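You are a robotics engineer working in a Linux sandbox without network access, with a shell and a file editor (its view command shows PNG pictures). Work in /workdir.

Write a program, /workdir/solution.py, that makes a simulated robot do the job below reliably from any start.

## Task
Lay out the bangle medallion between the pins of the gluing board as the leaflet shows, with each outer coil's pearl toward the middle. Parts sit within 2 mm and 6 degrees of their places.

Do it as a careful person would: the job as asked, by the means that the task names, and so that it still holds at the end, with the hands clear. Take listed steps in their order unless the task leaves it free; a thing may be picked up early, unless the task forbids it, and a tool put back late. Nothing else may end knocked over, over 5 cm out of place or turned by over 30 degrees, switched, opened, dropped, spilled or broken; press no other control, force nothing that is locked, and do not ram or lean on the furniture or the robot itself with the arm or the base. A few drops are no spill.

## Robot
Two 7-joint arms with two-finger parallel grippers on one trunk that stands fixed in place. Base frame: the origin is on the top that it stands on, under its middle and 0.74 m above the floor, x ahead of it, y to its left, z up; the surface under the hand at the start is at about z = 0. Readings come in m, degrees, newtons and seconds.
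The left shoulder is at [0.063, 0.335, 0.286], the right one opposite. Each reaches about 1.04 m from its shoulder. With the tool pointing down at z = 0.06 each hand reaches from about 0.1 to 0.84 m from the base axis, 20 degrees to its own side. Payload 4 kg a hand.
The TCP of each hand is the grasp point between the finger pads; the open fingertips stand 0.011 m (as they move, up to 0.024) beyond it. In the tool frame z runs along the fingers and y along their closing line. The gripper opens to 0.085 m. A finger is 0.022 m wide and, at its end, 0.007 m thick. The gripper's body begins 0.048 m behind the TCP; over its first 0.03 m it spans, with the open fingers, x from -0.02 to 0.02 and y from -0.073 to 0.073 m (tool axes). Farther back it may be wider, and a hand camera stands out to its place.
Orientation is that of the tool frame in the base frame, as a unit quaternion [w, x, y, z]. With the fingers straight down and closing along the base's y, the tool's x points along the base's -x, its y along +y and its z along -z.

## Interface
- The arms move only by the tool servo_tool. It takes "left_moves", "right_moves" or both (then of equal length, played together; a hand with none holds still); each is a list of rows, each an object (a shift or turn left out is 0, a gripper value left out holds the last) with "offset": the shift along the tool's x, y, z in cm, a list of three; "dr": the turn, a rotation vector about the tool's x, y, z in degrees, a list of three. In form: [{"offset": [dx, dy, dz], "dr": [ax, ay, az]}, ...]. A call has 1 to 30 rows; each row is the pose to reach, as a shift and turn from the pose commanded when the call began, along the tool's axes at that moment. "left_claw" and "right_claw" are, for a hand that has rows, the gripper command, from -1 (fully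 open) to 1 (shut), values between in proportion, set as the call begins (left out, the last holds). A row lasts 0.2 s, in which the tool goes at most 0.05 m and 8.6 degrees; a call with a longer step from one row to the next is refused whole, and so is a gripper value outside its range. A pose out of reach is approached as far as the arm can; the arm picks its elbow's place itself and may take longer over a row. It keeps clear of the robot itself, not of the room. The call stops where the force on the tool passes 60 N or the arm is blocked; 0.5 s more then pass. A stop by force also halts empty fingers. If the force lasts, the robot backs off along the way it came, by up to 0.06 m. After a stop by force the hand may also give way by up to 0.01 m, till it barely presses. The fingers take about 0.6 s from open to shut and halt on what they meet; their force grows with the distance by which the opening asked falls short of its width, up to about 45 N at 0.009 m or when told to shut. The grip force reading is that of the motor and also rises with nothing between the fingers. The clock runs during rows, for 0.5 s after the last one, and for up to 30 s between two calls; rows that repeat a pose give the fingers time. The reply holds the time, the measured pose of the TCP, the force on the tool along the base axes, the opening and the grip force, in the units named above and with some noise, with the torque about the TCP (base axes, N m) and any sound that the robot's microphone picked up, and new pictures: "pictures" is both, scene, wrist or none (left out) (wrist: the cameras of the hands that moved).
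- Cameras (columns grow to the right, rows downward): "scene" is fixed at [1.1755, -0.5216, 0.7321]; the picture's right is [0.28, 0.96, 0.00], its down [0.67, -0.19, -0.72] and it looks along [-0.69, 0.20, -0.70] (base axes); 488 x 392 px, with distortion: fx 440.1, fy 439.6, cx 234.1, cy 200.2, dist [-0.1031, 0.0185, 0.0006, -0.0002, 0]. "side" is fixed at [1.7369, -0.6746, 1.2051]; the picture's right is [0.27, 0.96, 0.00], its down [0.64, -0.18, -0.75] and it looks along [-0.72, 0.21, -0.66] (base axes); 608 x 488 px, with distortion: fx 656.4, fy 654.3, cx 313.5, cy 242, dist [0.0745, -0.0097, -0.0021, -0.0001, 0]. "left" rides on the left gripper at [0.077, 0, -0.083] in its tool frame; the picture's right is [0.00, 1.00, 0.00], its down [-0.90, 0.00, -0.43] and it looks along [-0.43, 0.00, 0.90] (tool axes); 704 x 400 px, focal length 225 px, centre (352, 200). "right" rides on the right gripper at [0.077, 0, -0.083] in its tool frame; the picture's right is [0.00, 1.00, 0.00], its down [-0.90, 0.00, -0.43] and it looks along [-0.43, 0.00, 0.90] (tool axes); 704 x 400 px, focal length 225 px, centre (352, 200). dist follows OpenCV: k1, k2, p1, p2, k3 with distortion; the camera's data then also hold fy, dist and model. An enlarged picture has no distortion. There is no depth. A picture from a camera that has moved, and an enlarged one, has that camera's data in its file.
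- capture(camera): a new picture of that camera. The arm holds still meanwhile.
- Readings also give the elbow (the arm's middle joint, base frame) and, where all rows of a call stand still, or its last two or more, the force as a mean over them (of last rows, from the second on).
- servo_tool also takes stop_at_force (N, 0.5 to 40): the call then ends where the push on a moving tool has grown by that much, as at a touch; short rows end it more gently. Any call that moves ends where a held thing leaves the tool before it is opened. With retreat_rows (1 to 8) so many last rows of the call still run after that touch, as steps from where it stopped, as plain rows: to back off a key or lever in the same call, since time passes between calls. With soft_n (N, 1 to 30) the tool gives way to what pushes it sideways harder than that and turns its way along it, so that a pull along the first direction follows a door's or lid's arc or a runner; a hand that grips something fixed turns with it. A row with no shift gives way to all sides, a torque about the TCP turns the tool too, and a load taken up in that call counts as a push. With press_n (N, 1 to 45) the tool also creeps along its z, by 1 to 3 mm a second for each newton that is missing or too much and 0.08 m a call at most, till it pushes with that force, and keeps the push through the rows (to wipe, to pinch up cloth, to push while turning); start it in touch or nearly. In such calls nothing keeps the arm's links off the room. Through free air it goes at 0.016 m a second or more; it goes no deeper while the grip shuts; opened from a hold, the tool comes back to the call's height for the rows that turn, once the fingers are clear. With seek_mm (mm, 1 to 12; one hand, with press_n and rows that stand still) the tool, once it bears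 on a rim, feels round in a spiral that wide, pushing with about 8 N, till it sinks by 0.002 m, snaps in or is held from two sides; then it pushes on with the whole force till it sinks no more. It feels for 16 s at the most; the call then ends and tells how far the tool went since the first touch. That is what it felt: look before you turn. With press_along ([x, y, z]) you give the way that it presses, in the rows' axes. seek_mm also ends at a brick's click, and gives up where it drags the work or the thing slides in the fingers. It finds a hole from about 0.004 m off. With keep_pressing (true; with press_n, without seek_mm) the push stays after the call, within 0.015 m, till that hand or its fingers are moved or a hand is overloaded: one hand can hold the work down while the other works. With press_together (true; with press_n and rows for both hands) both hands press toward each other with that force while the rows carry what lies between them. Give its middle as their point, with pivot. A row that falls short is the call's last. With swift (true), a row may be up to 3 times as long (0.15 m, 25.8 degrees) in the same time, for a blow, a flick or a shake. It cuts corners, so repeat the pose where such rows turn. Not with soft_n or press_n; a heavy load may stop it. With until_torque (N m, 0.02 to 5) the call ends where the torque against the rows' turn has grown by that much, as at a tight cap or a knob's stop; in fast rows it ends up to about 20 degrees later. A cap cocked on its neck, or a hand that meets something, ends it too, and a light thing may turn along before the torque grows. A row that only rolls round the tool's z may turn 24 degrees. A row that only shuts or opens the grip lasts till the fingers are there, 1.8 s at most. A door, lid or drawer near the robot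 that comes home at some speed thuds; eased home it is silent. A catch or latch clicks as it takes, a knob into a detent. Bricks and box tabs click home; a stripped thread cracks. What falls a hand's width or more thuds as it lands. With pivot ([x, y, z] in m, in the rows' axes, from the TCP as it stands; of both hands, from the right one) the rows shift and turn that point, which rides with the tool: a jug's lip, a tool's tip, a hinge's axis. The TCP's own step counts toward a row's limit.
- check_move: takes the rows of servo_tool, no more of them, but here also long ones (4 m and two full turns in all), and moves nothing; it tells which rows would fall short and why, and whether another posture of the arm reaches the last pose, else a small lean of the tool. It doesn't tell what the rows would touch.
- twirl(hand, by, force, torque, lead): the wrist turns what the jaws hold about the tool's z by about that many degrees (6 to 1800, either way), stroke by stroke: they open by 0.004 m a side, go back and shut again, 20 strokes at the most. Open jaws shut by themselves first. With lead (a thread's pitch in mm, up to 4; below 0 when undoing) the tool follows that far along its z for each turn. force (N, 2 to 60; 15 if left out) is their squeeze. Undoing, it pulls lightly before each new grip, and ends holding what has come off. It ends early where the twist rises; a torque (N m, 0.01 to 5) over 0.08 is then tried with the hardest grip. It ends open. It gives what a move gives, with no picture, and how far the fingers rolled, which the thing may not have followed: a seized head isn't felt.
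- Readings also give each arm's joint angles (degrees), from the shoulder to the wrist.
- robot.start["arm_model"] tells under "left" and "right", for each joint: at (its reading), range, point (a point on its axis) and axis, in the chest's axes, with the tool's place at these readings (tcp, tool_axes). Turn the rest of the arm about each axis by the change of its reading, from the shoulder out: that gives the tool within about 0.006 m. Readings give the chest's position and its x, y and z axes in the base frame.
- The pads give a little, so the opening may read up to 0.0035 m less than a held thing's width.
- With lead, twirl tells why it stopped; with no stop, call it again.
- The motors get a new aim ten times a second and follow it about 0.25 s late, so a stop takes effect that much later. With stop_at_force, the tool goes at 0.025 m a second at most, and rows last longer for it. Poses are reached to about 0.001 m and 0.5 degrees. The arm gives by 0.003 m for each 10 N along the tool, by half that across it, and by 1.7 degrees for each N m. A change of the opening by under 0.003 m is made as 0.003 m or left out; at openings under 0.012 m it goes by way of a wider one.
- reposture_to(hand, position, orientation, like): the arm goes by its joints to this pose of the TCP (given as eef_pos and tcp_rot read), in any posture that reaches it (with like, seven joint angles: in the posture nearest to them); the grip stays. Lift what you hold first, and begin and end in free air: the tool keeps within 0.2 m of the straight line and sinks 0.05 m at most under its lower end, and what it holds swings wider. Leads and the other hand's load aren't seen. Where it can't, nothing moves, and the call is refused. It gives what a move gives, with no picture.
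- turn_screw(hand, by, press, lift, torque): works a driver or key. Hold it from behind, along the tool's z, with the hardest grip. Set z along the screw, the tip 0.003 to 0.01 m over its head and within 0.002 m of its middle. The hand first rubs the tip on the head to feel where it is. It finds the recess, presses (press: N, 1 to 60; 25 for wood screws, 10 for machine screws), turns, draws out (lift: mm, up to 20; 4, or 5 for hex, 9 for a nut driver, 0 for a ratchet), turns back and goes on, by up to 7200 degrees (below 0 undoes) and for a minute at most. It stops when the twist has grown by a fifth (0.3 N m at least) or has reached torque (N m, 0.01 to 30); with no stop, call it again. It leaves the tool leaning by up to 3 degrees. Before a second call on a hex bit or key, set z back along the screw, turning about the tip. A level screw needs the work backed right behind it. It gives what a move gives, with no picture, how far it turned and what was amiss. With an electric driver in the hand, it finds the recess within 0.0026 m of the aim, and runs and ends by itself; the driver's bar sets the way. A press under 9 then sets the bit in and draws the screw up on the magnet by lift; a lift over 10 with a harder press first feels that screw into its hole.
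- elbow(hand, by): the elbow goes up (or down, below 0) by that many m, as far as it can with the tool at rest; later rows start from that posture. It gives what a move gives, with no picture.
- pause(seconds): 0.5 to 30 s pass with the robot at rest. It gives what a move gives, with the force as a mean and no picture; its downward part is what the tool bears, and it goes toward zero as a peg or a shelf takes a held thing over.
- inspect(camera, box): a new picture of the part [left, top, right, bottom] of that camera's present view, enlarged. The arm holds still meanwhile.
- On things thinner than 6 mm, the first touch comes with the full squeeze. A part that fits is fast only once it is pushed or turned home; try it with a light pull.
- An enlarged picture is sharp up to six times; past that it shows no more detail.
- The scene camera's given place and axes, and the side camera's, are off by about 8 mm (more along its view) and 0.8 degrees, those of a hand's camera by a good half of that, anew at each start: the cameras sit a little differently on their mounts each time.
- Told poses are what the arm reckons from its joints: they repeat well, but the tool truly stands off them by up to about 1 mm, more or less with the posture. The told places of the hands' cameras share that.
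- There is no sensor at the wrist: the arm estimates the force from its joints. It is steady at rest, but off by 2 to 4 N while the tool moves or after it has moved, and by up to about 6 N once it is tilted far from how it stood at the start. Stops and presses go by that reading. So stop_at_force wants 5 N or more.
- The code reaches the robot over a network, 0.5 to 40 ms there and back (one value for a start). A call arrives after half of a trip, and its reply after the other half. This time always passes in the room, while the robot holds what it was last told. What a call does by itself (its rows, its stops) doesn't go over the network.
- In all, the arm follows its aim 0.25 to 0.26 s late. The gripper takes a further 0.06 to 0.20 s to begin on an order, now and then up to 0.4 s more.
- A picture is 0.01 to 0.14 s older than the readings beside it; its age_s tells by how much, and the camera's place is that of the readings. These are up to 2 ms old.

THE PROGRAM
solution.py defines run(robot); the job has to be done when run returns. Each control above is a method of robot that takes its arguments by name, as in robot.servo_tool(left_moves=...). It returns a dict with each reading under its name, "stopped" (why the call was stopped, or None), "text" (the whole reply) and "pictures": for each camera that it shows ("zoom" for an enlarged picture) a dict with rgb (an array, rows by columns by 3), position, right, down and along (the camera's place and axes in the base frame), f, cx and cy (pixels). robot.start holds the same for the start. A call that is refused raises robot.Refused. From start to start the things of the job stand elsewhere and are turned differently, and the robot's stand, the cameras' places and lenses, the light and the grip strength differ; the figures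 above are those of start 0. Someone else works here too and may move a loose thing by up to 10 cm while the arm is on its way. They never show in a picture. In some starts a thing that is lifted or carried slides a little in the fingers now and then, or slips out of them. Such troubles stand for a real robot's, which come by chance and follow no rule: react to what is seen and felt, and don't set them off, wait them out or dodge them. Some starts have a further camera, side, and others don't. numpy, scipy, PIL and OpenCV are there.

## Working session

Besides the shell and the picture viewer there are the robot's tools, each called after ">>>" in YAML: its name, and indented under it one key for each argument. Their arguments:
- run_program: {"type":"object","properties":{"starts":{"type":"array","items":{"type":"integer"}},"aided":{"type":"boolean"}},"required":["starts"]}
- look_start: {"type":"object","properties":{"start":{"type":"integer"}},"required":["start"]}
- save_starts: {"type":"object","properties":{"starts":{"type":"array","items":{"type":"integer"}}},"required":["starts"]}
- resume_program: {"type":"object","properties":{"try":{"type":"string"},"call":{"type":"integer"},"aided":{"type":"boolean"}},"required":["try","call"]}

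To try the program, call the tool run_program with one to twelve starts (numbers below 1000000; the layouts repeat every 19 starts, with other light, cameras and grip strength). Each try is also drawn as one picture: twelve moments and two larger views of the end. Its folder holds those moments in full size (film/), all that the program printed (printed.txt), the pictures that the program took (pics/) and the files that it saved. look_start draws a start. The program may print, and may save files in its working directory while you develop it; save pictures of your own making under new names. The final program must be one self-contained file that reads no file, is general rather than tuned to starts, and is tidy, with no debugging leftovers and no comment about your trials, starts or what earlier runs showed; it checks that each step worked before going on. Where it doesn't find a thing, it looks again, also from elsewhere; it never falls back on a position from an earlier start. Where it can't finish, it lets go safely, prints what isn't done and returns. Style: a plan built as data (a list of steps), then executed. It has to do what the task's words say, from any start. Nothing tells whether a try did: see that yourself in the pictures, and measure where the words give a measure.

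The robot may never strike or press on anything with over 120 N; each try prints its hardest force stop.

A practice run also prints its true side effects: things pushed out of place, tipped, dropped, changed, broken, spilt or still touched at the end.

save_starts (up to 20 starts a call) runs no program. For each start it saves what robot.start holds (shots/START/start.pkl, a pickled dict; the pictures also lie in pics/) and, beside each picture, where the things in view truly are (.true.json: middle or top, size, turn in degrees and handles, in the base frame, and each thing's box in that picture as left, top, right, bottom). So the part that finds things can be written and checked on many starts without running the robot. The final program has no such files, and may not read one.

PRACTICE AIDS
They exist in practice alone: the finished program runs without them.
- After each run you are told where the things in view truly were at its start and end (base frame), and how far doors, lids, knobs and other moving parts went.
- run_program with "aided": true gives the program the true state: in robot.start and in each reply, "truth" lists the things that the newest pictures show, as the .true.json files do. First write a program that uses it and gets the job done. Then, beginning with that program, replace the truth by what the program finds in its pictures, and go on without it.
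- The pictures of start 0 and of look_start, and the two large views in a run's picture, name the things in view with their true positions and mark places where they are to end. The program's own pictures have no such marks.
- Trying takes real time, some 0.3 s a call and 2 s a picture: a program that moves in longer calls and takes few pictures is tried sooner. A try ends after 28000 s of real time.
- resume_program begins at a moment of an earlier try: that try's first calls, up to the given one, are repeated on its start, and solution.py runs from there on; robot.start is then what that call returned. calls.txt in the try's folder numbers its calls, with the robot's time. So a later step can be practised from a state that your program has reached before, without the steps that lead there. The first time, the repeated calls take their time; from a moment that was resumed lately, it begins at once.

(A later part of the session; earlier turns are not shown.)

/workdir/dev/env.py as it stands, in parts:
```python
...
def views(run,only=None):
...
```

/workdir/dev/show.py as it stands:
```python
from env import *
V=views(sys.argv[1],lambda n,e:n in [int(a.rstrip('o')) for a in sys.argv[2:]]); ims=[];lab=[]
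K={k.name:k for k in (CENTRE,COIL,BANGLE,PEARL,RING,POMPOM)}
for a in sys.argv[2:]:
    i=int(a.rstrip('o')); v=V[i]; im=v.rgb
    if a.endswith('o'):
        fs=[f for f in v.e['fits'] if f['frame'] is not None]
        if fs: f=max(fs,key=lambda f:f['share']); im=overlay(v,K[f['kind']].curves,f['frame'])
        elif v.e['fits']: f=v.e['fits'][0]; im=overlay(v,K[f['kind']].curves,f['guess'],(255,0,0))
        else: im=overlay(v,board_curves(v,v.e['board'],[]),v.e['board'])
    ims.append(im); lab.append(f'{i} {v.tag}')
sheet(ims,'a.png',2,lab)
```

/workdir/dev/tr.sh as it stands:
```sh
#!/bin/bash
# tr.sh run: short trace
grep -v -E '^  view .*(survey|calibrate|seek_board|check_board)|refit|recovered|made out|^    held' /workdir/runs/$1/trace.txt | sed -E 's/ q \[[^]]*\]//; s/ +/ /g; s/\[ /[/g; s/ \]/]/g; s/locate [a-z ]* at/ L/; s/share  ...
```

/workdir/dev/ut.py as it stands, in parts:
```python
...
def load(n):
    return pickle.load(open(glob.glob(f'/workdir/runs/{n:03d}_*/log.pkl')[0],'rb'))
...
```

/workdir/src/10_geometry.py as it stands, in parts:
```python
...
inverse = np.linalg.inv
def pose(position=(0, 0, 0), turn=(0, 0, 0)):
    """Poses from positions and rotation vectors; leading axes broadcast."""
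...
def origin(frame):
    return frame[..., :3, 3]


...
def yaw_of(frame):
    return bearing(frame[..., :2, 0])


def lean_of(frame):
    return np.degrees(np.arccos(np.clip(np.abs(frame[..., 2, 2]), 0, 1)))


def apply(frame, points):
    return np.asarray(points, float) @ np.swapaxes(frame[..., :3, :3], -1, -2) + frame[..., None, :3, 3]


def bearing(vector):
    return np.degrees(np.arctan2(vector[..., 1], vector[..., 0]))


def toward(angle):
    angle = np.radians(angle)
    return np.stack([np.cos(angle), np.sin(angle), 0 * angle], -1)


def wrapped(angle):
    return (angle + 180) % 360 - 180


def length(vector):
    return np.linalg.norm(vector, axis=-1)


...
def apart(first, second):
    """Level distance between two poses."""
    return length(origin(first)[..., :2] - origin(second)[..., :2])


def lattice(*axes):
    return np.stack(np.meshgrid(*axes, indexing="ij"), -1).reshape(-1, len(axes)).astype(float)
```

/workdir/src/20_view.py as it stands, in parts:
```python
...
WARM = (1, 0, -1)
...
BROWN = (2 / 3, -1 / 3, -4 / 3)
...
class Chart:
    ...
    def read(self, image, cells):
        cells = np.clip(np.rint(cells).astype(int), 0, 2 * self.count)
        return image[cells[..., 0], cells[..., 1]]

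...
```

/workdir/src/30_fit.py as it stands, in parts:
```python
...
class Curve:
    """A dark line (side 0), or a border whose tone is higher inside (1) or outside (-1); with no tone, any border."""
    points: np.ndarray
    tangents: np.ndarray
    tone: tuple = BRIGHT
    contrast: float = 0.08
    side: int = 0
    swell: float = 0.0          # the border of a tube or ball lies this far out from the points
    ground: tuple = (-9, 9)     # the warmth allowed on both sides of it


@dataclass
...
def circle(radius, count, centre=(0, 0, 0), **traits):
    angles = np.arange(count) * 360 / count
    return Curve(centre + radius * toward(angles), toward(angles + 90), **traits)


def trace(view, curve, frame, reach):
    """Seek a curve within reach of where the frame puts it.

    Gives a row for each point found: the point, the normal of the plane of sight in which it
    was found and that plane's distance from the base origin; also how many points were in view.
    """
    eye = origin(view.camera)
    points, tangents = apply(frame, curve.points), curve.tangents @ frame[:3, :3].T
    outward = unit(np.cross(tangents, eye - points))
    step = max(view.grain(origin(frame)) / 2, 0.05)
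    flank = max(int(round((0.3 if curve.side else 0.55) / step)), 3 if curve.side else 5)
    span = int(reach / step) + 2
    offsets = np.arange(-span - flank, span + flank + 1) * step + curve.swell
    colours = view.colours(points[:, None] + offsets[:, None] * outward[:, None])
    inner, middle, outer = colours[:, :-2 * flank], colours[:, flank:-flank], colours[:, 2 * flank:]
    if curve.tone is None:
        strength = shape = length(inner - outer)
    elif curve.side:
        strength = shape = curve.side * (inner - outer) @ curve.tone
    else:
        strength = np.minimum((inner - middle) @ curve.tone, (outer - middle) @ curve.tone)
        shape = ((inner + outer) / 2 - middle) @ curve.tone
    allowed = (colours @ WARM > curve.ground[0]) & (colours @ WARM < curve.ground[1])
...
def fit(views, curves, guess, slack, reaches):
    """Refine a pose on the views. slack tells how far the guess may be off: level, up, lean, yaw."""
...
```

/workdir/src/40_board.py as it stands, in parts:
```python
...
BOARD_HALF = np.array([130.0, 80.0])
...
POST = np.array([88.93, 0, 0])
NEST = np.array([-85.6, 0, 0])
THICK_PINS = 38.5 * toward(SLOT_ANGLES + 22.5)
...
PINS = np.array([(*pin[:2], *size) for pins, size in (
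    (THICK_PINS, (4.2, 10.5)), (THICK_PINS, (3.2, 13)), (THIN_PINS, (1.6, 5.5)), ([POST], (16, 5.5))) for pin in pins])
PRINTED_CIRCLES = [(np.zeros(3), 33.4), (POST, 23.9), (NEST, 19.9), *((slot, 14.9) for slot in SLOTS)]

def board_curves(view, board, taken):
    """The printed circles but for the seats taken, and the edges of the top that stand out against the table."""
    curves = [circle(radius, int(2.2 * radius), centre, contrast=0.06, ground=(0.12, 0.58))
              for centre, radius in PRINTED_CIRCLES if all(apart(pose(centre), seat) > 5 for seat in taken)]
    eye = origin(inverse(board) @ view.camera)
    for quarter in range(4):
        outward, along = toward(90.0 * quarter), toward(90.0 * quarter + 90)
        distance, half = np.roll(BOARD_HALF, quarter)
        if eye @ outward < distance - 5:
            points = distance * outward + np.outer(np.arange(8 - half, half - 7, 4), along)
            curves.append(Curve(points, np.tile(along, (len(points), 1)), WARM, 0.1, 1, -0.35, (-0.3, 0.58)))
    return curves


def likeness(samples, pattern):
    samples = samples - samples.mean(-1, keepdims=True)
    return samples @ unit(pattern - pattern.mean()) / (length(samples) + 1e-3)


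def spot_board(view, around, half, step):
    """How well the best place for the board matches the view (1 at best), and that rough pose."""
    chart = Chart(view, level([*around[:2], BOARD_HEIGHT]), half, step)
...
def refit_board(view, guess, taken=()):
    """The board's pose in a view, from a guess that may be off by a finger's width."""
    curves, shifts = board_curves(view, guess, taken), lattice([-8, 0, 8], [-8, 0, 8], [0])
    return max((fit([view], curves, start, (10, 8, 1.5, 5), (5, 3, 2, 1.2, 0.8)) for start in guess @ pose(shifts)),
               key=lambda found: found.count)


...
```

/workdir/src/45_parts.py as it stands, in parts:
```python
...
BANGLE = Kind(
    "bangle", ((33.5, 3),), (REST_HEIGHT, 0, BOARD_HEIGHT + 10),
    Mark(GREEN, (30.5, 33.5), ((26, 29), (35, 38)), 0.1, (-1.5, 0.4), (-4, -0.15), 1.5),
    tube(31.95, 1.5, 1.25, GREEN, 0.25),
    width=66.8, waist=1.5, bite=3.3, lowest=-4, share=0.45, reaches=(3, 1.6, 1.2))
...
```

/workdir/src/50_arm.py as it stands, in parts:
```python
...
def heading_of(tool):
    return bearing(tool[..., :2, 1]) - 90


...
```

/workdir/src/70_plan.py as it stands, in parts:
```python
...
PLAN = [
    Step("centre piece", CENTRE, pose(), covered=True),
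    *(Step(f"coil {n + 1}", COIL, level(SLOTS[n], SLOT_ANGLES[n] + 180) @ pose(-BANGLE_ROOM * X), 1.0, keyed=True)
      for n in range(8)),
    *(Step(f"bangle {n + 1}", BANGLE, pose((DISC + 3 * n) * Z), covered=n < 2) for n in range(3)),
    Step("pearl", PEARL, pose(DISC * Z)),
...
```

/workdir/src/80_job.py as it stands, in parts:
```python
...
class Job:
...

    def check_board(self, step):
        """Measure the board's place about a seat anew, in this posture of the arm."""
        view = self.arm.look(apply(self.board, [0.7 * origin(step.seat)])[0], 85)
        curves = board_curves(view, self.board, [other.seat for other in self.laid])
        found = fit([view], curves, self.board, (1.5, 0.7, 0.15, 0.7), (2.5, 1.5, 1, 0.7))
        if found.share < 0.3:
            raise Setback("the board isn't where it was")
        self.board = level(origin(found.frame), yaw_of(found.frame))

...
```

```bash
cd /workdir; for s in 0 8; do echo "### $s"; W=190 dev/tr.sh 015_start$s | sed -n '/== bangle 1/,/== pearl/p' | grep -v '^survey' | head -$((s==0?32:150)); done
```

```text
### 0
== bangle 1
 view 89 down c305 t319 p[240.6 -323.2 141.5] h-160 tw192 lean10 F [-0.1 0.2 1.4] op 85.0/0
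  L [283.4 -305.9 12.3] yaw -0.0 lean 3.3 moved [-0.2 1.4 -3.7] -0.0 0.87/157 T d[-0.6 0.1] z-4
  L [283.4 -305.9 12.3] yaw -0.0 lean 3.3 moved [-0.2 1.4 -3.7] -0.0 0.87/157 T d[-0.6 0.1] z-4
  L [283.3 -306.2 11.3] yaw 0.0 lean 4.3 moved [-0.3 1.1 11.3] 0.0 0.85/153 T d[-0.7 -0.2] z-5
 grip p[285.7 -304.9 27.6] h-155 tw194 lean10 held [0.2 -0 15.6] cpu 0.4
 view 90 pick c307 t322 p[286.2 -304.6 73.2] h-155 tw194 lean10 F [0.6 -0.3 0.6] op 80.3/0
  L [283.5 -306.2 14.8] yaw -0.0 lean 0.2 moved [0.1 -0.3 2.5] 0.0 0.96/172 T d[-0.5 -0.2] z-1
 grip p[285.7 -305.2 31] h-155 tw194 lean10 held [0.3 0 15.5] cpu 0.4
 view 91 pick c309 t323 p[286.1 -304.7 73.7] h-155 tw194 lean10 F [1.4 0.5 0.5] op 80.3/0
  L [283.7 -306.1 14.7] yaw 0.0 lean 0.2 moved [0.2 0.2 -0.9] 0.0 0.95/171 T d[-0.3 -0.1] z-1
 lower True err [0.3 0.2 0.2] F [-0.6 1.2 -0.7]
 picked op 66.7/18 [-0 0.3 16.3]
 board [496.55 -451.28 17.41] -134.80 0.54/120
 view 93 hold c316 t331 p[498.9 -450.9 72.8] h-178 tw195 lean10 F [-1.4 1.2 -0.9] op 66.7/17
  L [497.5 -450.7 59.1] yaw -22.7 lean 6.1 moved [1.5 0.5 2.4] 0.2 0.86/155 T d[-0.5 0.3] z3 tilt 6
!! place it can't be set down as it is held
 lower True err [-0.1 -0.2 -0.2] F [0.5 -0.2 2.4]
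 view 94 down c324 t342 p[241.8 -321.3 143.6] h-160 tw192 lean10 F [0.1 0.4 -0.3] op 85.0/0
  L [284.6 -305.2 11.9] yaw -2.4 lean 25.2 moved [0.1 0.4 -5.7] -2.4 0.90/162 T d[0.6 0.8] z-4
  L [283.9 -305.2 15] yaw -0.1 lean 0.0 moved [-0.6 0.4 -1] -0.1 0.82/147 T d[-0.1 0.8] z-1
  L [283.9 -305.3 15] yaw -0.0 lean 0.0 moved [-0.6 0.4 15] -0.0 0.81/145 T d[-0.1 0.7] z-1
 grip p[287.7 -304.2 27.9] h-160 tw190 lean10 held [-0.4 -0.1 16.3] cpu 0.4
 view 95 pick c326 t345 p[287.3 -303.8 73.4] h-160 tw190 lean10 F [-0.4 0.1 -0.3] op 80.3/0
  L [283.6 -305.6 14.8] yaw -1.4 lean 0.1 moved [-1 -0.4 2.9] 1.0 0.96/172 T d[-0.4 0.4] z-1
 grip p[285.3 -303.8 31] h-135 tw210 lean10 held [0.3 0 15.5] cpu 0.3
 view 96 pick c328 t346 p[285.6 -303.9 74.2] h-135 tw211 lean10 F [0.2 0.1 0] op 80.3/0
  L [283.9 -305.5 15] yaw -0.9 lean 0.1 moved [0.3 0 -0.6] -0.0 0.99/179 T d[-0.1 0.5] z-1
 lower True err [0.1 0.3 0] F [-0.2 0.8 2.7]
 picked op 66.7/16 [0 0.3 15.6]
 board [496.65 -451.28 16.98] -134.91 0.60/126
 view 98 hold c335 t355 p[499 -449.6 74.9] h-156 tw215 lean10 F [0.1 1.5 -0.3] op 66.7/16
### 8
== bangle 1
 view 80 down c250 t273 p[282.4 305.9 108.6] h140 tw154 lean10 F [0 1.1 1.2] op 85.3/0
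  L [323.4 270.9 15.8] yaw -0.0 lean 0.0 moved [-0.2 -0.6 -0.2] -0.0 0.84/151 T d[-0.6 -0.1] z-0
  L [323.4 270.9 15.8] yaw -0.0 lean 0.0 moved [-0.2 -0.6 -0.2] -0.0 0.84/151 T d[-0.6 -0.1] z-0
  L [323.4 270.9 15.8] yaw 0.0 lean 0.0 moved [-0.2 -0.6 15.8] 0.0 0.84/151 T d[-0.6 -0.1] z-0
 grip p[324.3 270 31.3] h135 tw152 lean5 held [0.1 0 15.6] cpu 0.7
 view 81 pick c252 t275 p[324.6 269.6 73.1] h135 tw152 lean5 F [-0.9 0.2 1.8] op 80.5/0
  L [323.6 270.8 15.9] yaw -0.0 lean 0.0 moved [0.2 -0.1 0.1] 0.0 0.94/170 T d[-0.4 -0.2] z-0
 lower True err [0.1 0.1 0.3] F [0.9 1.6 1.8]
 picked op 66.8/19 [0.1 0.1 16]
 board [486.45 460.39 18.03] -45.22 0.48/103
 view 83 hold c260 t284 p[487 460.6 73.2] h180 tw164 lean5 F [-1.2 -0.4 1.4] op 66.8/18
  L [485.5 460 57.9] yaw 45.0 lean 0.3 moved [-0.2 -0.4 0.6] -0.0 0.81/146 T d[-0.5 -1] z1 tilt 1
 lower True err [-0.2 -0.1 0.1] F [0.2 0.1 2.4]
 view 84 hold c264 t287 p[487.7 460.8 50.3] h180 tw164 lean5 F [0.2 0.1 2.4] op 66.8/18
  L [486.5 460.3 35.1] yaw 45.0 lean 0.3 moved [0.2 -0.1 0.1] -0.0 0.89/160 T d[-0.5 -0.7] z1 tilt 1
 lower True err [-0.1 0.2 0.4] F [-0.9 1 1.8]
 view 85 hold c270 t292 p[487.6 461.2 48.8] h179 tw164 lean5 F [-0.9 1 1.8] op 66.8/19
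  L [486.1 460.6 33.9] yaw 44.4 lean 0.2 moved [-0.2 0 0.3] -0.0 0.89/161 T d[-0.9 -0.4] z1 tilt 1
 board [486.48 460.38 17.98] -45.20 0.47/101
 view 87 verify c275 t295 p[488.1 460.5 73.4] h179 tw164 lean5 F [-0.4 1.7 1.8] op 71.2/0
  L [486.6 460.8 24.8] yaw -44.8 lean 9.5 moved [0.2 0.4 5.6] 0.4 0.94/169 T d[-0.4 -0.2] z7 tilt 10
 seated bangle 1 False [-0.2 0.4 5.6] lean 9.5 
 view 88 down c277 t296 p[417.3 460.1 100] h180 tw160 lean0 F [-1.7 0.4 1.3] op 85.3/0
 board [486 460.13 17.8] -45.15 0.59/106
  L [486.2 461.5 23.5] yaw -45.0 lean 0.0 moved [0.2 1.4 4.5] 0.2 0.93/167 T d[-0.8 0.5] z5 tilt 10
  L [486.2 461.5 23.5] yaw -0.1 lean 0.0 moved [0.1 1.4 -4.5] -0.1 0.92/166 T d[-0.8 0.5] z5 tilt 10
 seated bangle 1 False [-0.9 1.1 4.5] lean 0.0 
 view 90 down c281 t299 p[417.9 461.2 105.6] h-180 tw161 lean0 F [-1.2 0.8 1.8] op 85.3/0
  L [486.4 461.3 23.4] yaw -44.7 lean 0.0 moved [0.3 -0.2 -0.1] 0.3 0.91/164 T d[-0.6 0.3] z5 tilt 10
  L [486.4 461.3 23.4] yaw -0.0 lean 0.0 moved [0.3 -0.2 -4.6] -0.0 0.89/161 T d[-0.6 0.3] z5 tilt 10
 board [486.3 460.42 18.11] -45.25 0.60/149
 view 92 free_bangle c284 t301 p[486.1 460.1 82.8] h-163 tw180 lean0 F [-0.8 0.1 1] op 38.5/0
  L [486.5 460.7 24.8] yaw -44.9 lean 9.8 moved [0.2 0.3 2.5] 0.4 0.87/157 T d[-0.5 -0.3] z7 tilt 10
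 lower True err [-0.1 0 -0.1] F [-0.3 0.3 1.4]
 board [486.45 460.93 17.96] -45.11 0.49/100
 view 94 verify c292 t310 p[486.6 460.4 73.2] h-83 tw261 lean0 F [0 0.9 -1.1] op 38.5/0
  L [487.5 460.9 23.7] yaw -45.0 lean 7.9 moved [1.1 -0.1 4.5] 0.1 0.84/151 T d[0.5 -0.1] z7 tilt 8
 seated bangle 1 False [0.8 0.7 4.5] lean 7.9 
 view 95 down c294 t312 p[485.7 392.6 100.8] h-90 tw262 lean0 F [0.2 0.1 1.2] op 85.3/0
 board [486.49 460.77 17.96] -45.12 0.59/110
  L [487.9 461.5 23.2] yaw -45.0 lean 0.0 moved [1.4 0.7 4] 0.1 0.92/166 T d[0.9 0.5] z6 tilt 8
  L [487.9 461.5 23.2] yaw -0.3 lean 0.0 moved [1.4 0.7 -4.8] -0.3 0.91/164 T d[0.9 0.5] z6 tilt 8
 seated bangle 1 False [0.5 1.5 4] lean 0.0 
 view 97 down c298 t314 p[487 392.7 99.8] h-90 tw262 lean0 F [-0.7 0.5 -0.3] op 85.3/0
 view 99 down c302 t322 p[452.7 517.9 99.7] h120 tw95 lean0 F [-1.2 0.3 1.1] op 85.3/0
 view 108 down c317 t344 p[453.2 521 103.9] h120 tw95 lean0 F [-1.3 -0.4 1.3] op 85.3/0
  L [487.2 460.8 23.1] yaw -45.0 lean 0.0 moved [-0.7 -0.6 -0] 0.0 0.95/171 T d[0.2 -0.2] z6 tilt 8
 board [486.4 460.38 17.95] -45.27 0.59/146
 view 110 free_bangle c320 t347 p[486.2 459.9 83.1] h-164 tw180 lean0 F [-1.4 0.2 2.1] op 38.5/0
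  L [487.4 460.3 23.6] yaw -45.2 lean 7.3 moved [1 -0.1 1.5] 0.1 0.89/161 T d[0.4 -0.7] z7 tilt 8
 lower True err [0.2 -0.2 0.3] F [-1.2 -0.4 0.2]
 board [486.28 460.64 17.72] -45.11 0.61/133
 view 112 verify c330 t356 p[486.4 460.8 72.5] h-136 tw207 lean0 F [-1.1 -0.2 0.6] op 38.5/0
  L [486.8 460.3 19.2] yaw -45.1 lean 0.0 moved [0.5 -0.3 0.3] -0.0 0.71/127 T d[-0.2 -0.7] z0
 seated bangle 1 True [0.6 0.1 0.3] lean 0.0 
== bangle 2
 view 113 down c332 t358 p[222.2 329.5 115.3] h-160 tw194 lean20 F [-0.7 1 0.8] op 85.3/0
  L [257.1 342.4 16.2] yaw -0.0 lean 1.8 moved [1 -0.2 0.2] -0.0 0.87/156 T d[0.1 -0.6] z0
  L [257.1 342.4 16.2] yaw -0.0 lean 1.8 moved [1 -0.2 0.2] -0.0 0.87/156 T d[0.1 -0.6] z0
  L [257.2 342.5 16.1] yaw -0.0 lean 0.0 moved [1.1 0 16.1] -0.0 0.73/131 T d[0.2 -0.5] z0
 grip p[260.4 340.4 32] h150 tw157 lean15 held [0.4 -0 16.3] cpu 0.3
 view 114 pick c334 t361 p[260.7 340.1 74.2] h150 tw158 lean15 F [0.1 1.3 1.2] op 80.5/0
  L [256.5 342.3 15.9] yaw -0.0 lean 0.3 moved [-0.6 -0.1 -0.2] 0.0 0.81/146 T d[-0.5 -0.7] z-0
 lower True err [0.2 0.1 0.1] F [-1.7 0.1 1.6]
 picked op 66.8/18 [0.3 0 16.6]
 board [486.51 460.53 17.86] -45.22 0.39/82
 view 116 hold c341 t370 p[489.4 460.4 74.3] h180 tw166 lean15 F [-2.1 1.5 2.6] op 66.8/18
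  L [485.3 459.7 58.7] yaw 29.8 lean 0.3 moved [-0.2 -0.6 0.5] -0.0 0.71/128 T d[-0.7 -0.3] z1 tilt 2
 lower True err [-0.1 0.1 -0.5] F [-0.3 -1.6 1]
 view 117 hold c346 t373 p[490.5 461.3 48.5] h180 tw166 lean15 F [-0.3 -1.6 1] op 66.8/18
  L [486.1 460.6 33.6] yaw 29.7 lean 2.2 moved [-0.2 -0 0.7] -0.0 0.83/149 T d[-0.9 -0.4] z2 tilt 2
 lower True err [-0.3 0.2 0.2] F [-1 0.1 1.5]
 view 118 hold c351 t377 p[490.2 459.9 49.9] h165 tw154 lean14 F [-1 0.1 1.5] op 66.8/18
  L [486.3 460.8 34.8] yaw 15.0 lean 0.1 moved [0.1 0 -0.2] -0.0 0.84/151 T d[-0.7 -1.2] z1 tilt 1
 board [486.28 460.27 17.91] -45.16 0.44/88
 view 120 verify c355 t380 p[490.8 460.3 75.1] h165 tw154 lean14 F [0.5 -1.1 1.6] op 70.7/0
  L [486.4 459.5 22.5] yaw -45.2 lean 0.0 moved [0.1 -0.8 0.4] -0.0 0.84/152 T d[-0.6 -0.5] z1
 seated bangle 2 True [0.6 -0.5 0.4] lean 0.0 
== bangle 3
 view 121 down c357 t383 p[337.3 242 98.6] h140 tw159 lean0 F [-1 -0.2 1.3] op 85.3/0
  L [390.3 199 15.6] yaw -0.1 lean 0.0 moved [0.4 0.3 -0.4] -0.1 0.84/151 T d[-0.7 -1] z-0
  L [390.3 199 15.6] yaw -0.1 lean 0.0 moved [0.4 0.3 -0.4] -0.1 0.84/151 T d[-0.7 -1] z-0
  L [390.3 199 15.6] yaw -0.1 lean 0.0 moved [0.4 0.2 15.6] -0.1 0.84/152 T d[-0.7 -1] z-0
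 grip p[390.3 199 31.2] h135 tw158 lean0 held [0 -0 15.6] cpu 0.3
 view 122 pick c359 t385 p[391 198.6 71.7] h135 tw158 lean1 F [-1.3 0.8 -1.1] op 80.5/0
  L [389.8 199.4 15.9] yaw -0.1 lean 0.0 moved [-0.5 0.4 0.3] 0.0 0.92/166 T d[-1.2 -0.6] z-0
 lower True err [0.2 -0.1 -0.3] F [-1.4 1.5 -0.5]
 picked op 66.8/18 [-0.2 0 15.3]
 board [486.51 460.33 17.82] -45.17 0.52/110
 view 124 hold c366 t393 p[486.1 460.7 71.9] h172 tw156 lean0 F [-1.1 0.1 1.2] op 66.8/18
  L [486.2 459.9 57] yaw 37.3 lean 0.3 moved [0.4 -0.7 0.5] -0.0 0.69/124 T d[-0.8 -1.1] z1 tilt 2
 lower True err [0.4 0.3 0] F [-0.3 1 3.2]
 view 125 hold c371 t397 p[486.7 461.3 49.2] h172 tw156 lean0 F [-0.3 1 3.2] op 66.8/18
  L [486.4 460.3 34.7] yaw 37.3 lean 0.4 moved [-0.5 -0.4 0.4] -0.0 0.73/131 T d[-0.6 -0.7] z1 tilt 1
 board [486.35 460.34 18.18] -45.15 0.54/114
 view 127 verify c375 t400 p[486 461 72.4] h172 tw156 lean0 F [-0.2 1.4 0] op 71.2/0
  L [485.9 458.7 27.1] yaw -45.1 lean 0.0 moved [-0.4 -1.6 1.7] 0.0 0.87/156 T d[-1.1 -1.3] z2 tilt 3
 seated bangle 3 False [0.9 -1.4 1.7] lean 0.0 
 view 128 down c377 t401 p[418.2 460.5 107.3] h-180 tw161 lean1 F [-0.1 0.4 3.1] op 85.3/0
 board [485.96 460.28 18] -45.15 0.55/104
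  L [485.8 458.6 27.4] yaw -45.1 lean 0.0 moved [-0.2 -1.7 2.2] 0.0 0.92/166 T d[-1.2 -1.4] z2 tilt 3
  L [485.8 458.6 27.3] yaw -0.1 lean 0.0 moved [-0.2 -1.7 -0.7] -0.1 0.93/167 T d[-1.2 -1.4] z2 tilt 3
 seated bangle 3 False [1.1 -1.3 2.1] lean 0.0 
 view 130 down c381 t404 p[417.2 458.8 108.8] h-180 tw161 lean0 F [-0.3 -1.4 3] op 85.3/0
  L [486 458.4 27] yaw -0.2 lean 0.0 moved [0.2 -0.1 -0.4] -0.1 0.90/162 T d[-1 -1.6] z2 tilt 3
  L [486 458.4 27] yaw -0.1 lean 0.0 moved [0.2 -0.2 -1] -0.1 0.89/161 T d[-1 -1.6] z2 tilt 3
 board [486.54 460.52 18.02] -45.28 0.58/145
 view 132 free_bangle c384 t406 p[486.1 459.4 82.6] h-164 tw180 lean0 F [-2.2 1.4 -0.7] op 38.0/0
  L [486.5 458.9 27.4] yaw -45.3 lean 0.0 moved [-0 -1.6 -0.9] 0.0 0.76/137 T d[-0.5 -1.1] z2 tilt 3
 lower True err [-0.3 -0.2 -0.3] F [0 -0.2 1.4]
 board [486.45 460.95 17.88] -45.00 0.47/109
 view 134 verify c392 t414 p[486.5 460.5 73.2] h-91 tw252 lean0 F [-0.1 1.5 2.6] op 38.0/0
  L [486.3 459.8 28.3] yaw -45.0 lean 0.0 moved [-0.1 -1.1 3.2] 0.0 0.58/104 T d[0.3 -0.2] z3 tilt 3
 seated bangle 3 False [0.7 -0.9 3.2] lean 0.0 
 view 135 down c394 t416 p[474.8 393.9 106.9] h-100 tw252 lean0 F [-1.1 2.4 2.2] op 85.3/0
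 board [486.36 460.87 17.82] -45.07 0.62/128
  L [486.1 459.2 27.5] yaw -45.2 lean 0.0 moved [-0.2 -1.7 2.5] -0.1 0.88/159 T d[0.1 -0.8] z3 tilt 3
  L [486.1 459.2 27.5] yaw 0.1 lean 0.0 moved [-0.2 -1.7 -0.5] 0.1 0.87/157 T d[0.1 -0.8] z2 tilt 3
 seated bangle 3 False [1 -1.3 2.5] lean 0.0 
 view 137 down c398 t418 p[474.9 394 99.4] h-100 tw252 lean0 F [-0.5 -0.6 0.8] op 85.3/0
 view 146 down c413 t435 p[450.9 518.9 109] h120 tw95 lean0 F [-0.4 2.2 2.2] op 85.3/0
  L [485.1 458.4 27.2] yaw -45.1 lean 0.0 moved [-1.1 -0.7 -0.4] 0.1 0.90/162 T d[-0.9 -1.6] z2 tilt 3
  L [485.1 458.4 27.2] yaw -0.1 lean 0.0 moved [-1.1 -0.7 -0.8] -0.1 0.88/158 T d[-0.9 -1.6] z2 tilt 3
 board [486.43 460.86 18.01] -45.32 0.57/144
 view 148 free_bangle c416 t438 p[486.6 460.8 83.4] h-164 tw180 lean0 F [0.8 1.1 1.5] op 38.5/0
  L [485.8 459 26.8] yaw -45.3 lean 0.0 moved [-0.6 -1.8 -1.4] 0.0 0.77/138 T d[-0.2 -1] z2 tilt 3
 lower True err [-0.5 -0.2 0.2] F [-1.1 1.5 2.6]
 board [486.5 460.78 17.7] -44.97 0.50/126
 view 150 verify c430 t450 p[486.5 460.8 72.2] h-109 tw235 lean0 F [-2.2 1.2 1.9] op 38.5/0
  L [486.4 459.9 28.5] yaw -45.0 lean 0.0 moved [-0.1 -0.9 3.6] 0.0 0.64/115 T d[0.4 -0.1] z3 tilt 3
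 seated bangle 3 False [0.5 -0.7 3.6] lean 0.0 
 view 151 down c432 t452 p[452.1 401.5 106.7] h-120 tw231 lean0 F [-0.4 0.6 2.9] op 85.3/0
 board [486.32 460.59 17.92] -45.11 0.62/138
  L [485.8 459.1 27.6] yaw -45.1 lean 0.0 moved [-0.5 -1.5 2.5] -0.0 0.89/160 T d[-0.2 -0.9] z3 tilt 3
  L [485.8 459.1 27.6] yaw 0.0 lean 0.0 moved [-0.5 -1.5 -0.4] 0.0 0.89/161 T d[-0.2 -0.9] z3 tilt 3
 seated bangle 3 False [0.7 -1.4 2.5] lean 0.0 
 view 153 down c436 t454 p[452.2 401.4 99.5] h-120 tw231 lean0 F [-1.3 -2.2 1.3] op 85.3/0
 view 162 down c451 t471 p[452 518.5 109.7] h120 tw95 lean0 F [0.8 1 2.2] op 85.3/0
  L [485.2 458.7 26.9] yaw -0.1 lean 0.0 moved [-0.6 -0.4 -0.7] -0.1 0.89/161 T d[-0.8 -1.3] z2 tilt 3
  L [485.2 458.7 26.9] yaw -0.1 lean 0.0 moved [-0.6 -0.4 -1.1] -0.1 0.89/161 T d[-0.8 -1.3] z2 tilt 3
 board [486.43 460.43 18.09] -45.30 0.59/148
 view 164 free_bangle c454 t474 p[486.5 461 82.2] h-164 tw180 lean0 F [-1.8 0.5 0.8] op 37.5/0
  L [485.4 458.9 26.7] yaw -45.3 lean 0.0 moved [-1 -1.6 -1.6] 0.0 0.68/123 T d[-0.6 -1.1] z2 tilt 3
 lower True err [-0.2 0.1 0.3] F [-0.5 2 2.5]
 board [486.32 460.66 17.5] -45.04 0.56/140
 view 166 verify c463 t483 p[486.4 460.2 72.7] h-123 tw221 lean0 F [0.9 1.2 0.5] op 37.5/0
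  L [486.3 459.8 25.6] yaw -45.0 lean 0.0 moved [-0 -0.9 0.9] 0.0 0.64/116 T d[0.3 -0.2] z1
 seated bangle 3 True [0.6 -0.7 0.9] lean 0.0 
== pearl
```

```bash
cd /workdir/dev; cat > t33.py <<'EOF'
from env import *
for run in ['014_start1','014_start5','015_start0','015_start9','015_start6','015_start8']:
    E=pickle.load(open(f'/workdir/runs/{run}/views.pkl','rb')); last=None
    V=views(run,lambda n,e:e['step'].startswith('bangle') and e['tag'] in('verify',))
    for n,e in enumerate(E):
        if not e['step'].startswith('bangle'): continue
        if e['tag']=='check_hold': last=e
        if e['tag']=='verify' and last is not None:
            B=e['board']; k=int(e['step'][-1])-1; seat=B@pose((1.2+3*k)*Z)
            h=inverse(seat)@last['tool']@last['held']; fs=[f for f in last['fits'] if f['frame'] is not None]
            if fs: h=inverse(seat)@fs[0]['frame']
            f=max((fit([V[n]],BANGLE.curves,seat@pose(s),(3,4,10,.01),(3,1.6,1.2)) for s in lattice([-2,0,2],[-2,0,2],[0,4])),key=lambda f:f.count); m=inverse(seat)@f.frame
            tb=[t for t in e['truth'] if t['name']=='thin bangle' and length(1000*np.array(t['centre'][:2])-origin(B)[:2])<9]
            print(run[-6:],e['step'],n,'head %.0f lean %.0f'%(wrapped(heading_of(last['tool'])-yaw_of(B)),lean_of(last['tool'])),'held',origin(h).round(1),'l%.1f'%lean_of(h),'-> off',origin(m).round(1),'lean %.1f high %.0f (rel %.0f)'%(lean_of(m),bearing(-m[:2,2]),wrapped(bearing(-f.frame[:2,2])-heading_of(last['tool']))),'T',[t['tilt'] for t in tb]); last=None
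EOF
python t33.py; python show.py 015_start8 85 87 88 128
```

```text
start1 bangle 1 108 head -35 lean 10 held [-0.5 -0.2 15.5] l0.1 -> off [ 1.  -0.8  6.2] lean 9.7 high -40 (rel -5) T [10]
start1 bangle 2 168 head -12 lean 1 held [ 0.8  0.1 12.1] l0.1 -> off [-0.6 -0.   0.5] lean 0.3 high -111 (rel -98) T [0, 0]
start1 bangle 3 174 head -85 lean 20 held [ 0.6 -0.1  7.3] l0.1 -> off [-0.7  0.4  2.3] lean 3.2 high 169 (rel -106) T [0, 0, 3]
start5 bangle 1 75 head -117 lean 2 held [ 0.   0.  16.7] l1.1 -> off [ 1.8 -2.   5.9] lean 9.1 high -45 (rel 73) T [10]
start5 bangle 2 101 head -110 lean 10 held [-0.2  0.2 14.6] l0.2 -> off [-1.4 -1.9 -4.7] lean 4.4 high 177 (rel -73) T [0, 0]
start5 bangle 3 107 head -118 lean 0 held [ 0.2 -0.2  9.6] l0.2 -> off [ 0.1 -0.9 -0.1] lean 1.8 high -109 (rel 9) T [0, 0, 0]
start0 bangle 1 101 head -37 lean 10 held [ 0.2 -0.6 15.6] l0.4 -> off [ 0.2  0.5 -0.4] lean 0.2 high 173 (rel -151) T [0]
start0 bangle 2 108 head -13 lean 2 held [ 0.7 -0.1 13.9] l0.1 -> off [0.9 0.3 0.3] lean 0.4 high -169 (rel -156) T [0, 0]
start0 bangle 3 115 head -17 lean 0 held [0.  0.2 9. ] l0.2 -> off [0.7 0.4 0.2] lean 0.5 high -146 (rel -129) T [0, 0, 0]
start9 bangle 1 97 head -10 lean 0 held [-0.5 -0.7 15.7] l0.1 -> off [-0.3 -1.   5. ] lean 9.6 high -86 (rel -76) T [9]
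start9 bangle 2 111 head -57 lean 16 held [ 0.6 -0.7 14.5] l0.2 -> off [-0.6  0.5  0.5] lean 0.1 high -123 (rel -66) T [0, 0]
start9 bangle 3 118 head -53 lean 3 held [ 0.6 -0.  12.4] l0.3 -> off [-0.4 -0.5  0.4] lean 0.4 high 148 (rel -159) T [0, 0, 0]
start6 bangle 1 86 head -51 lean 3 held [-0.7  0.2 17.4] l0.3 -> off [-0.3  0.8  6.8] lean 11.4 high 113 (rel 163) T [11]
start6 bangle 2 100 head -28 lean 10 held [-0.4  0.1 12.4] l0.3 -> off [-0.2  0.4  3. ] lean 5.3 high 79 (rel 106) T [0, 5]
start6 bangle 3 114 head -53 lean 0 held [-0.3 -0.   9. ] l0.2 -> off [-0.2 -0.6  0.4] lean 0.2 high 170 (rel -137) T [0, 0, 0]
start8 bangle 1 87 head -136 lean 5 held [-0.4 -0.1 14.8] l0.2 -> off [-0.2  0.5  5.7] lean 9.5 high 143 (rel -81) T [10]
start8 bangle 2 120 head -150 lean 14 held [-0.4  0.3 12.6] l0.1 -> off [ 0.4 -0.6  0.1] lean 0.5 high -154 (rel -4) T [0, 0]
start8 bangle 3 127 head -142 lean 0 held [0.1 0.  9.3] l0.4 -> off [ 0.6 -1.4  1.3] lean 2.5 high -86 (rel 56) T [0, 0, 3]
```

View /workdir/dev/a.png

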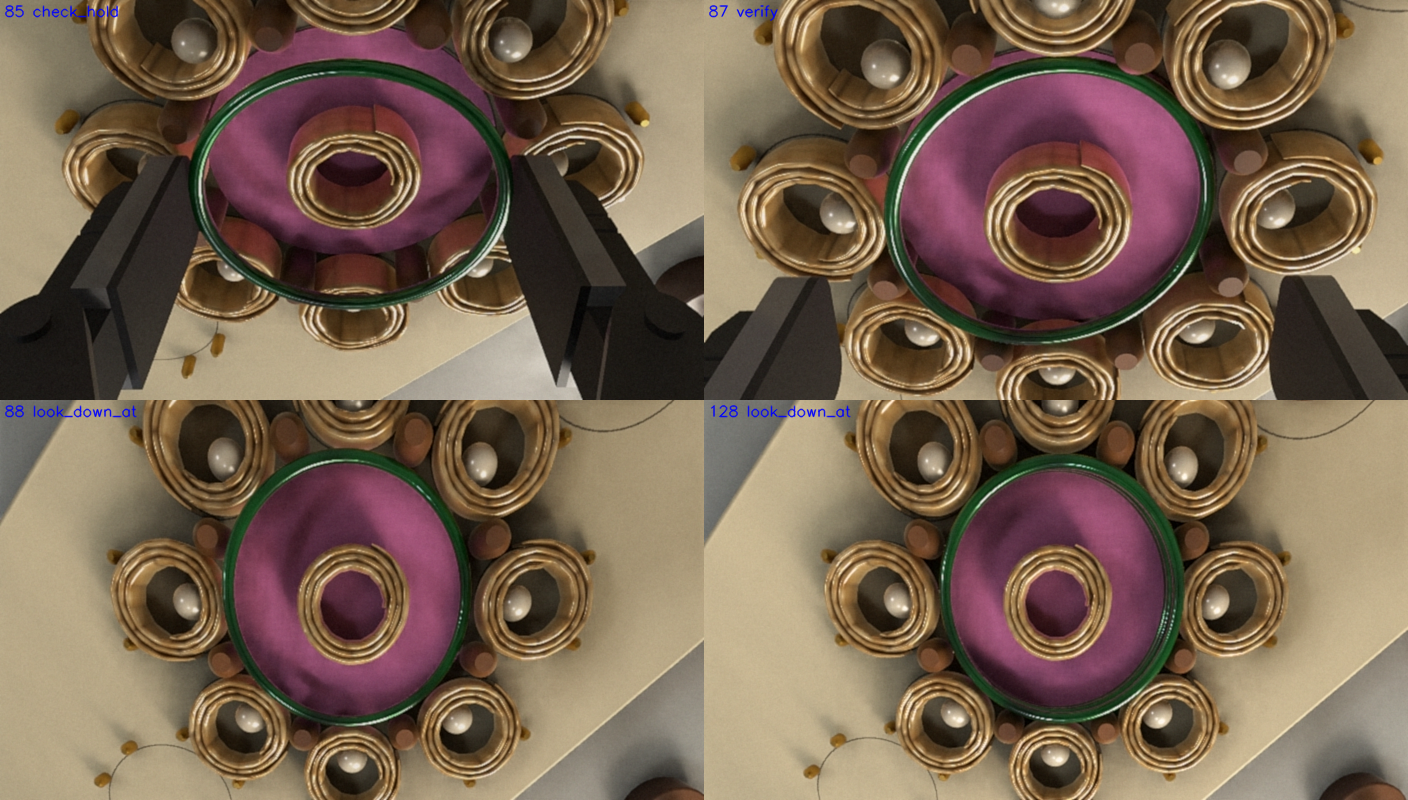

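```bash
cd /workdir && python - <<'EOF'
p='src/30_fit.py'; s=open(p).read()
s=s.replace("""    ground: tuple = (-9, 9)     # the warmth allowed on both sides of it
""","""    ground: tuple = (-9, 9)     # the warmth allowed on both sides of it
    blur: float = 0.0           # for a border with broad, even ground on both sides
""")
s=s.replace("flank = max(int(round((0.3 if curve.side else 0.55) / step)), 3 if curve.side else 5)",
"flank = max(int(round(max(1.5 * curve.blur, 0.3 if curve.side else 0.55) / step)), 3 if curve.side else 5)")
s=s.replace("""    inner, middle, outer = colours[:, :-2 * flank]""","""    if curve.blur:
        colours = ndimage.gaussian_filter1d(colours, curve.blur / step, axis=1, mode="nearest")
    inner, middle, outer = colours[:, :-2 * flank]""")
open(p,'w').write(s)
p='src/40_board.py'; s=open(p).read()
old=s[s.index("def board_curves"):s.index("def likeness")]
new='''def board_curves(view, board, taken):
    """The printed circles and the post but for the seats taken, and the edges that stand out against the table."""
    def free(centre):
        return all(apart(pose(centre), seat) > 5 for seat in taken)

    curves = [circle(radius, int(2.2 * radius), centre, contrast=0.06, ground=(0.12, 0.58))
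              for centre, radius in PRINTED_CIRCLES if free(centre)]
    eye = origin(inverse(board) @ view.camera)
    if free(POST):
        curves.append(circle(POST_RADIUS, 48, POST, tone=BROWN, contrast=0.2, side=1, blur=0.4))
        curves[-1].points[((curves[-1].points - POST) * (eye - curves[-1].points)).sum(1) < 0, 2] = POST_HEIGHT
    for quarter in range(4):
        outward, along = toward(90.0 * quarter), toward(90.0 * quarter + 90)
        distance, half = np.roll(BOARD_HALF, quarter)
        if eye @ outward < distance - 5:
            points = distance * outward + np.outer(np.arange(8 - half, half - 7, 4), along)
            curves.append(Curve(points, np.tile(along, (len(points), 1)), WARM, 0.08, 1, -0.35, (-0.3, 0.58), 0.8))
    return curves


'''
s=s.replace(old,new)
s=s.replace("NEST = np","POST_RADIUS, POST_HEIGHT = 16.0, 5.5\nNEST = np",1).replace("([POST], (16, 5.5))) for pin in pins])","([POST], (POST_RADIUS, POST_HEIGHT)))\n    for pin in pins])")
open(p,'w').write(s)
EOF
cd dev; cat > t34.py <<'EOF'
from env import *
# post outline vs board fitted on printed circles only
rows=[]
for run in ['015_start0','015_start6','015_start8','015_start9','014_start1']:
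    V=[v for v in views(run,lambda n,e:e['tag']=='calibrate') if v]
    for v in V:
        b=v.e['board']; cs=board_curves(v,b,[]); f=refit_board(v,b); 
        f=fit([v],[c for c in cs if not c.side],f.frame,(3,3,1,1),(1.5,0.8)); cs=board_curves(v,f.frame,[])
        out=[]
        for c in cs:
            if not c.side: continue
            t,n=trace(v,c,f.frame,2.5)
            if len(t)<5: continue
            P=apply(f.frame,t[:,:3]); miss=-((t[:,3:6]*P).sum(1)-t[:,6])
            if c.tone==BROWN:
                top=t[:,2]>1; out.append('post top %.2f (%d) foot %.2f (%d)'%(np.median(miss[top]) if top.any() else 9,top.sum(),np.median(miss[~top]) if (~top).any() else 9,(~top).sum()))
            else: out.append('e %.2f %d/%d'%(np.median(miss),len(t),n))
        print(run[-6:],' | '.join(out))
EOF
python t34.py
```

```text
start0 post top -0.56 (6) foot 0.02 (13) | e 0.07 40/40 | e -0.26 12/12 | e -0.04 46/46
start0 post top -1.25 (26) foot 0.03 (22) | e -0.03 31/32 | e -0.27 37/38 | e -0.28 32/32 | e 0.57 34/35
start0 post top -1.25 (26) foot 0.05 (22) | e -0.08 27/28 | e 0.30 27/28 | e -0.30 12/14 | e -0.11 47/47
start0 post top -1.04 (25) foot 0.06 (23) | e 0.03 37/37 | e 0.20 44/44 | e -0.11 54/54
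start0 post top -1.25 (26) foot 0.03 (22) | e -0.07 11/12 | e -0.15 45/46 | e 0.04 40/40
start6 post top -0.37 (3) foot -0.05 (11) | e 0.17 40/40 | e -0.22 9/9 | e 0.03 47/47
start6 post top -1.35 (26) foot -0.15 (22) | e -0.03 27/29 | e -0.21 34/35 | e -0.19 30/30 | e 0.62 36/37
start6 post top -1.38 (26) foot -0.14 (22) | e -0.07 28/28 | e 0.34 27/27 | e -0.18 17/19 | e 0.04 45/46
start6 post top -1.34 (25) foot -0.24 (23) | e -0.07 30/31 | e 0.33 43/43 | e -0.06 55/56
start6 post top -1.44 (26) foot -0.21 (22) | e -0.08 8/8 | e -0.06 47/47 | e 0.15 40/40
start8 post top -0.24 (4) foot -0.03 (12) | e 0.01 44/44 | e -0.23 7/8 | e -0.08 40/40
start8 post top 9.00 (0) foot -0.05 (20) | e -0.11 42/42 | e 0.03 43/43
start8 post top -1.27 (28) foot -0.06 (20) | e 0.19 16/17 | e -0.06 27/27 | e -0.25 27/28 | e -0.03 45/46
start8 post top -1.34 (25) foot -0.11 (23) | e -0.16 31/32 | e -0.19 17/18 | e -0.24 62/62
start8 post top -1.42 (27) foot -0.12 (21) | e -0.16 10/11 | e 0.11 39/40 | e -0.13 45/45
start9 post top -0.44 (4) foot -0.08 (12) | e 0.12 40/40 | e -0.18 41/41
start9 post top -1.36 (26) foot -0.14 (22) | e -0.08 31/31 | e -0.15 34/35 | e -0.20 21/22 | e 0.38 29/32
start9 post top -1.45 (27) foot -0.16 (21) | e -0.08 27/27 | e 0.32 28/29 | e -0.25 11/12 | e -0.29 45/46
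start9 post top -1.37 (25) foot -0.26 (23) | e -0.08 32/33 | e 0.41 43/43 | e -0.23 53/53
start9 post top -1.50 (26) foot -0.21 (22) | e -0.11 11/11 | e 0.10 45/46 | e -0.05 38/39
start1 post top -0.29 (4) foot -0.02 (12) | e -0.02 40/40 | e -0.39 6/7 | e 0.08 43/43
start1 post top -1.27 (26) foot -0.02 (22) | e -0.11 29/30 | e -0.32 29/30 | e -0.22 31/32 | e 0.47 38/39
start1 post top -1.29 (26) foot -0.03 (22) | e -0.13 27/28 | e 0.19 27/28 | e -0.25 13/15 | e 0.06 45/46
start1 post top -1.14 (25) foot -0.03 (23) | e -0.17 32/34 | e 0.13 44/44 | e -0.03 54/54
start1 post top -1.31 (26) foot -0.06 (22) | e -0.16 10/10 | e -0.17 46/46 | e 0.11 39/39
```

```bash
cd /workdir && python - <<'EOF'
p='src/40_board.py'; s=open(p).read()
old=s[s.index("    if free(POST):"):s.index("    for quarter in range(4):")]
new='''    if free(POST):
        facing = bearing(eye - POST) + np.linspace(-80, 80, 24)
        curves.append(Curve(POST + 16 * toward(facing), toward(facing + 90), BROWN, 0.2, 1, blur=0.4))
'''
s=s.replace(old,new)
s=s.replace("POST_RADIUS, POST_HEIGHT = 16.0, 5.5\n","").replace("([POST], (POST_RADIUS, POST_HEIGHT)))\n    for pin in pins])","([POST], (16, 5.5))) for pin in pins])")
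s=s.replace("The printed circles and the post but for the seats taken, and the edges that stand out against the table.","The printed circles and the post's foot but for the seats taken, and the edges seen against the table.")
open(p,'w').write(s)
EOF
cd dev; cat > t35.py <<'EOF'
from env import *
names=[s.name for s in PLAN]
for run in ['015_start0','015_start6','015_start8','015_start9']:
    V=[v for v in views(run,lambda n,e:e['tag'] in('check_board',)) if v]
    R=[];P=[]
    for v in V:
        b=v.e['board']; k=names.index(v.e['step']) if v.e['step'] in names else 15
        taken=[s.seat for s in PLAN[:k+(v.e['held'] is None)]]
        def f(g): return fit([v],board_curves(v,g,taken),g,(1.5,0.7,0.15,0.7),(2.5,1.5,1,0.7))
        r=f(b); sh=[f(b@pose(d)).share for d in ([8,0,0],[0,8,0],[-6,-6,0],[40,0,0])]
        R.append([r.share,r.count,*sh]); P.append(np.r_[origin(r.frame),yaw_of(r.frame)])
    R=np.array(R);P=np.array(P); print(run,len(R),'min',R.min(0),'\n   med',np.median(R,0),'\n   max',R.max(0),'\n   pose sd',P.std(0),'mean',P.mean(0)); print('   ',np.sort(R[:,0])[:8])
EOF
python t35.py
```

```text
015_start0 32 min [ 0.39 93.    0.06  0.02  0.03  0.06] 
   med [  0.66 171.     0.35   0.12   0.1    0.24] 
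   max [  0.89 328.     0.89   0.87   0.79   0.56] 
   pose sd [0.25 0.2  0.21 0.04] mean [ 496.33 -451.09   17.2  -134.91]
    [0.39 0.43 0.43 0.43 0.44 0.46 0.48 0.51]
015_start6 36 min [ 0.36 75.    0.06  0.02  0.01  0.04] 
   med [  0.61 156.5    0.33   0.13   0.19   0.27] 
   max [  0.93 289.     0.9    0.43   0.91   0.66] 
   pose sd [0.3  0.23 0.25 0.06] mean [ 532.94 -485.68   17.53 -134.81]
    [0.36 0.38 0.44 0.45 0.45 0.46 0.46 0.48]
015_start8 46 min [ 0.4  77.    0.04  0.02  0.    0.06] 
   med [  0.68 173.5    0.4    0.14   0.36   0.33] 
   max [  1.   329.     0.91   0.94   0.92   0.8 ] 
   pose sd [0.24 0.24 0.18 0.06] mean [486.31 460.44  17.88 -45.16]
    [0.4  0.44 0.44 0.48 0.53 0.56 0.56 0.6 ]
015_start9 35 min [ 0.37 74.    0.07  0.04  0.02  0.04] 
   med [  0.57 139.     0.27   0.11   0.19   0.22] 
   max [  0.83 312.     0.83   0.44   0.68   0.46] 
   pose sd [0.36 0.38 0.36 0.14] mean [ 496.44 -451.87   17.83 -135.02]
    [0.37 0.38 0.38 0.39 0.39 0.41 0.44 0.5 ]
```

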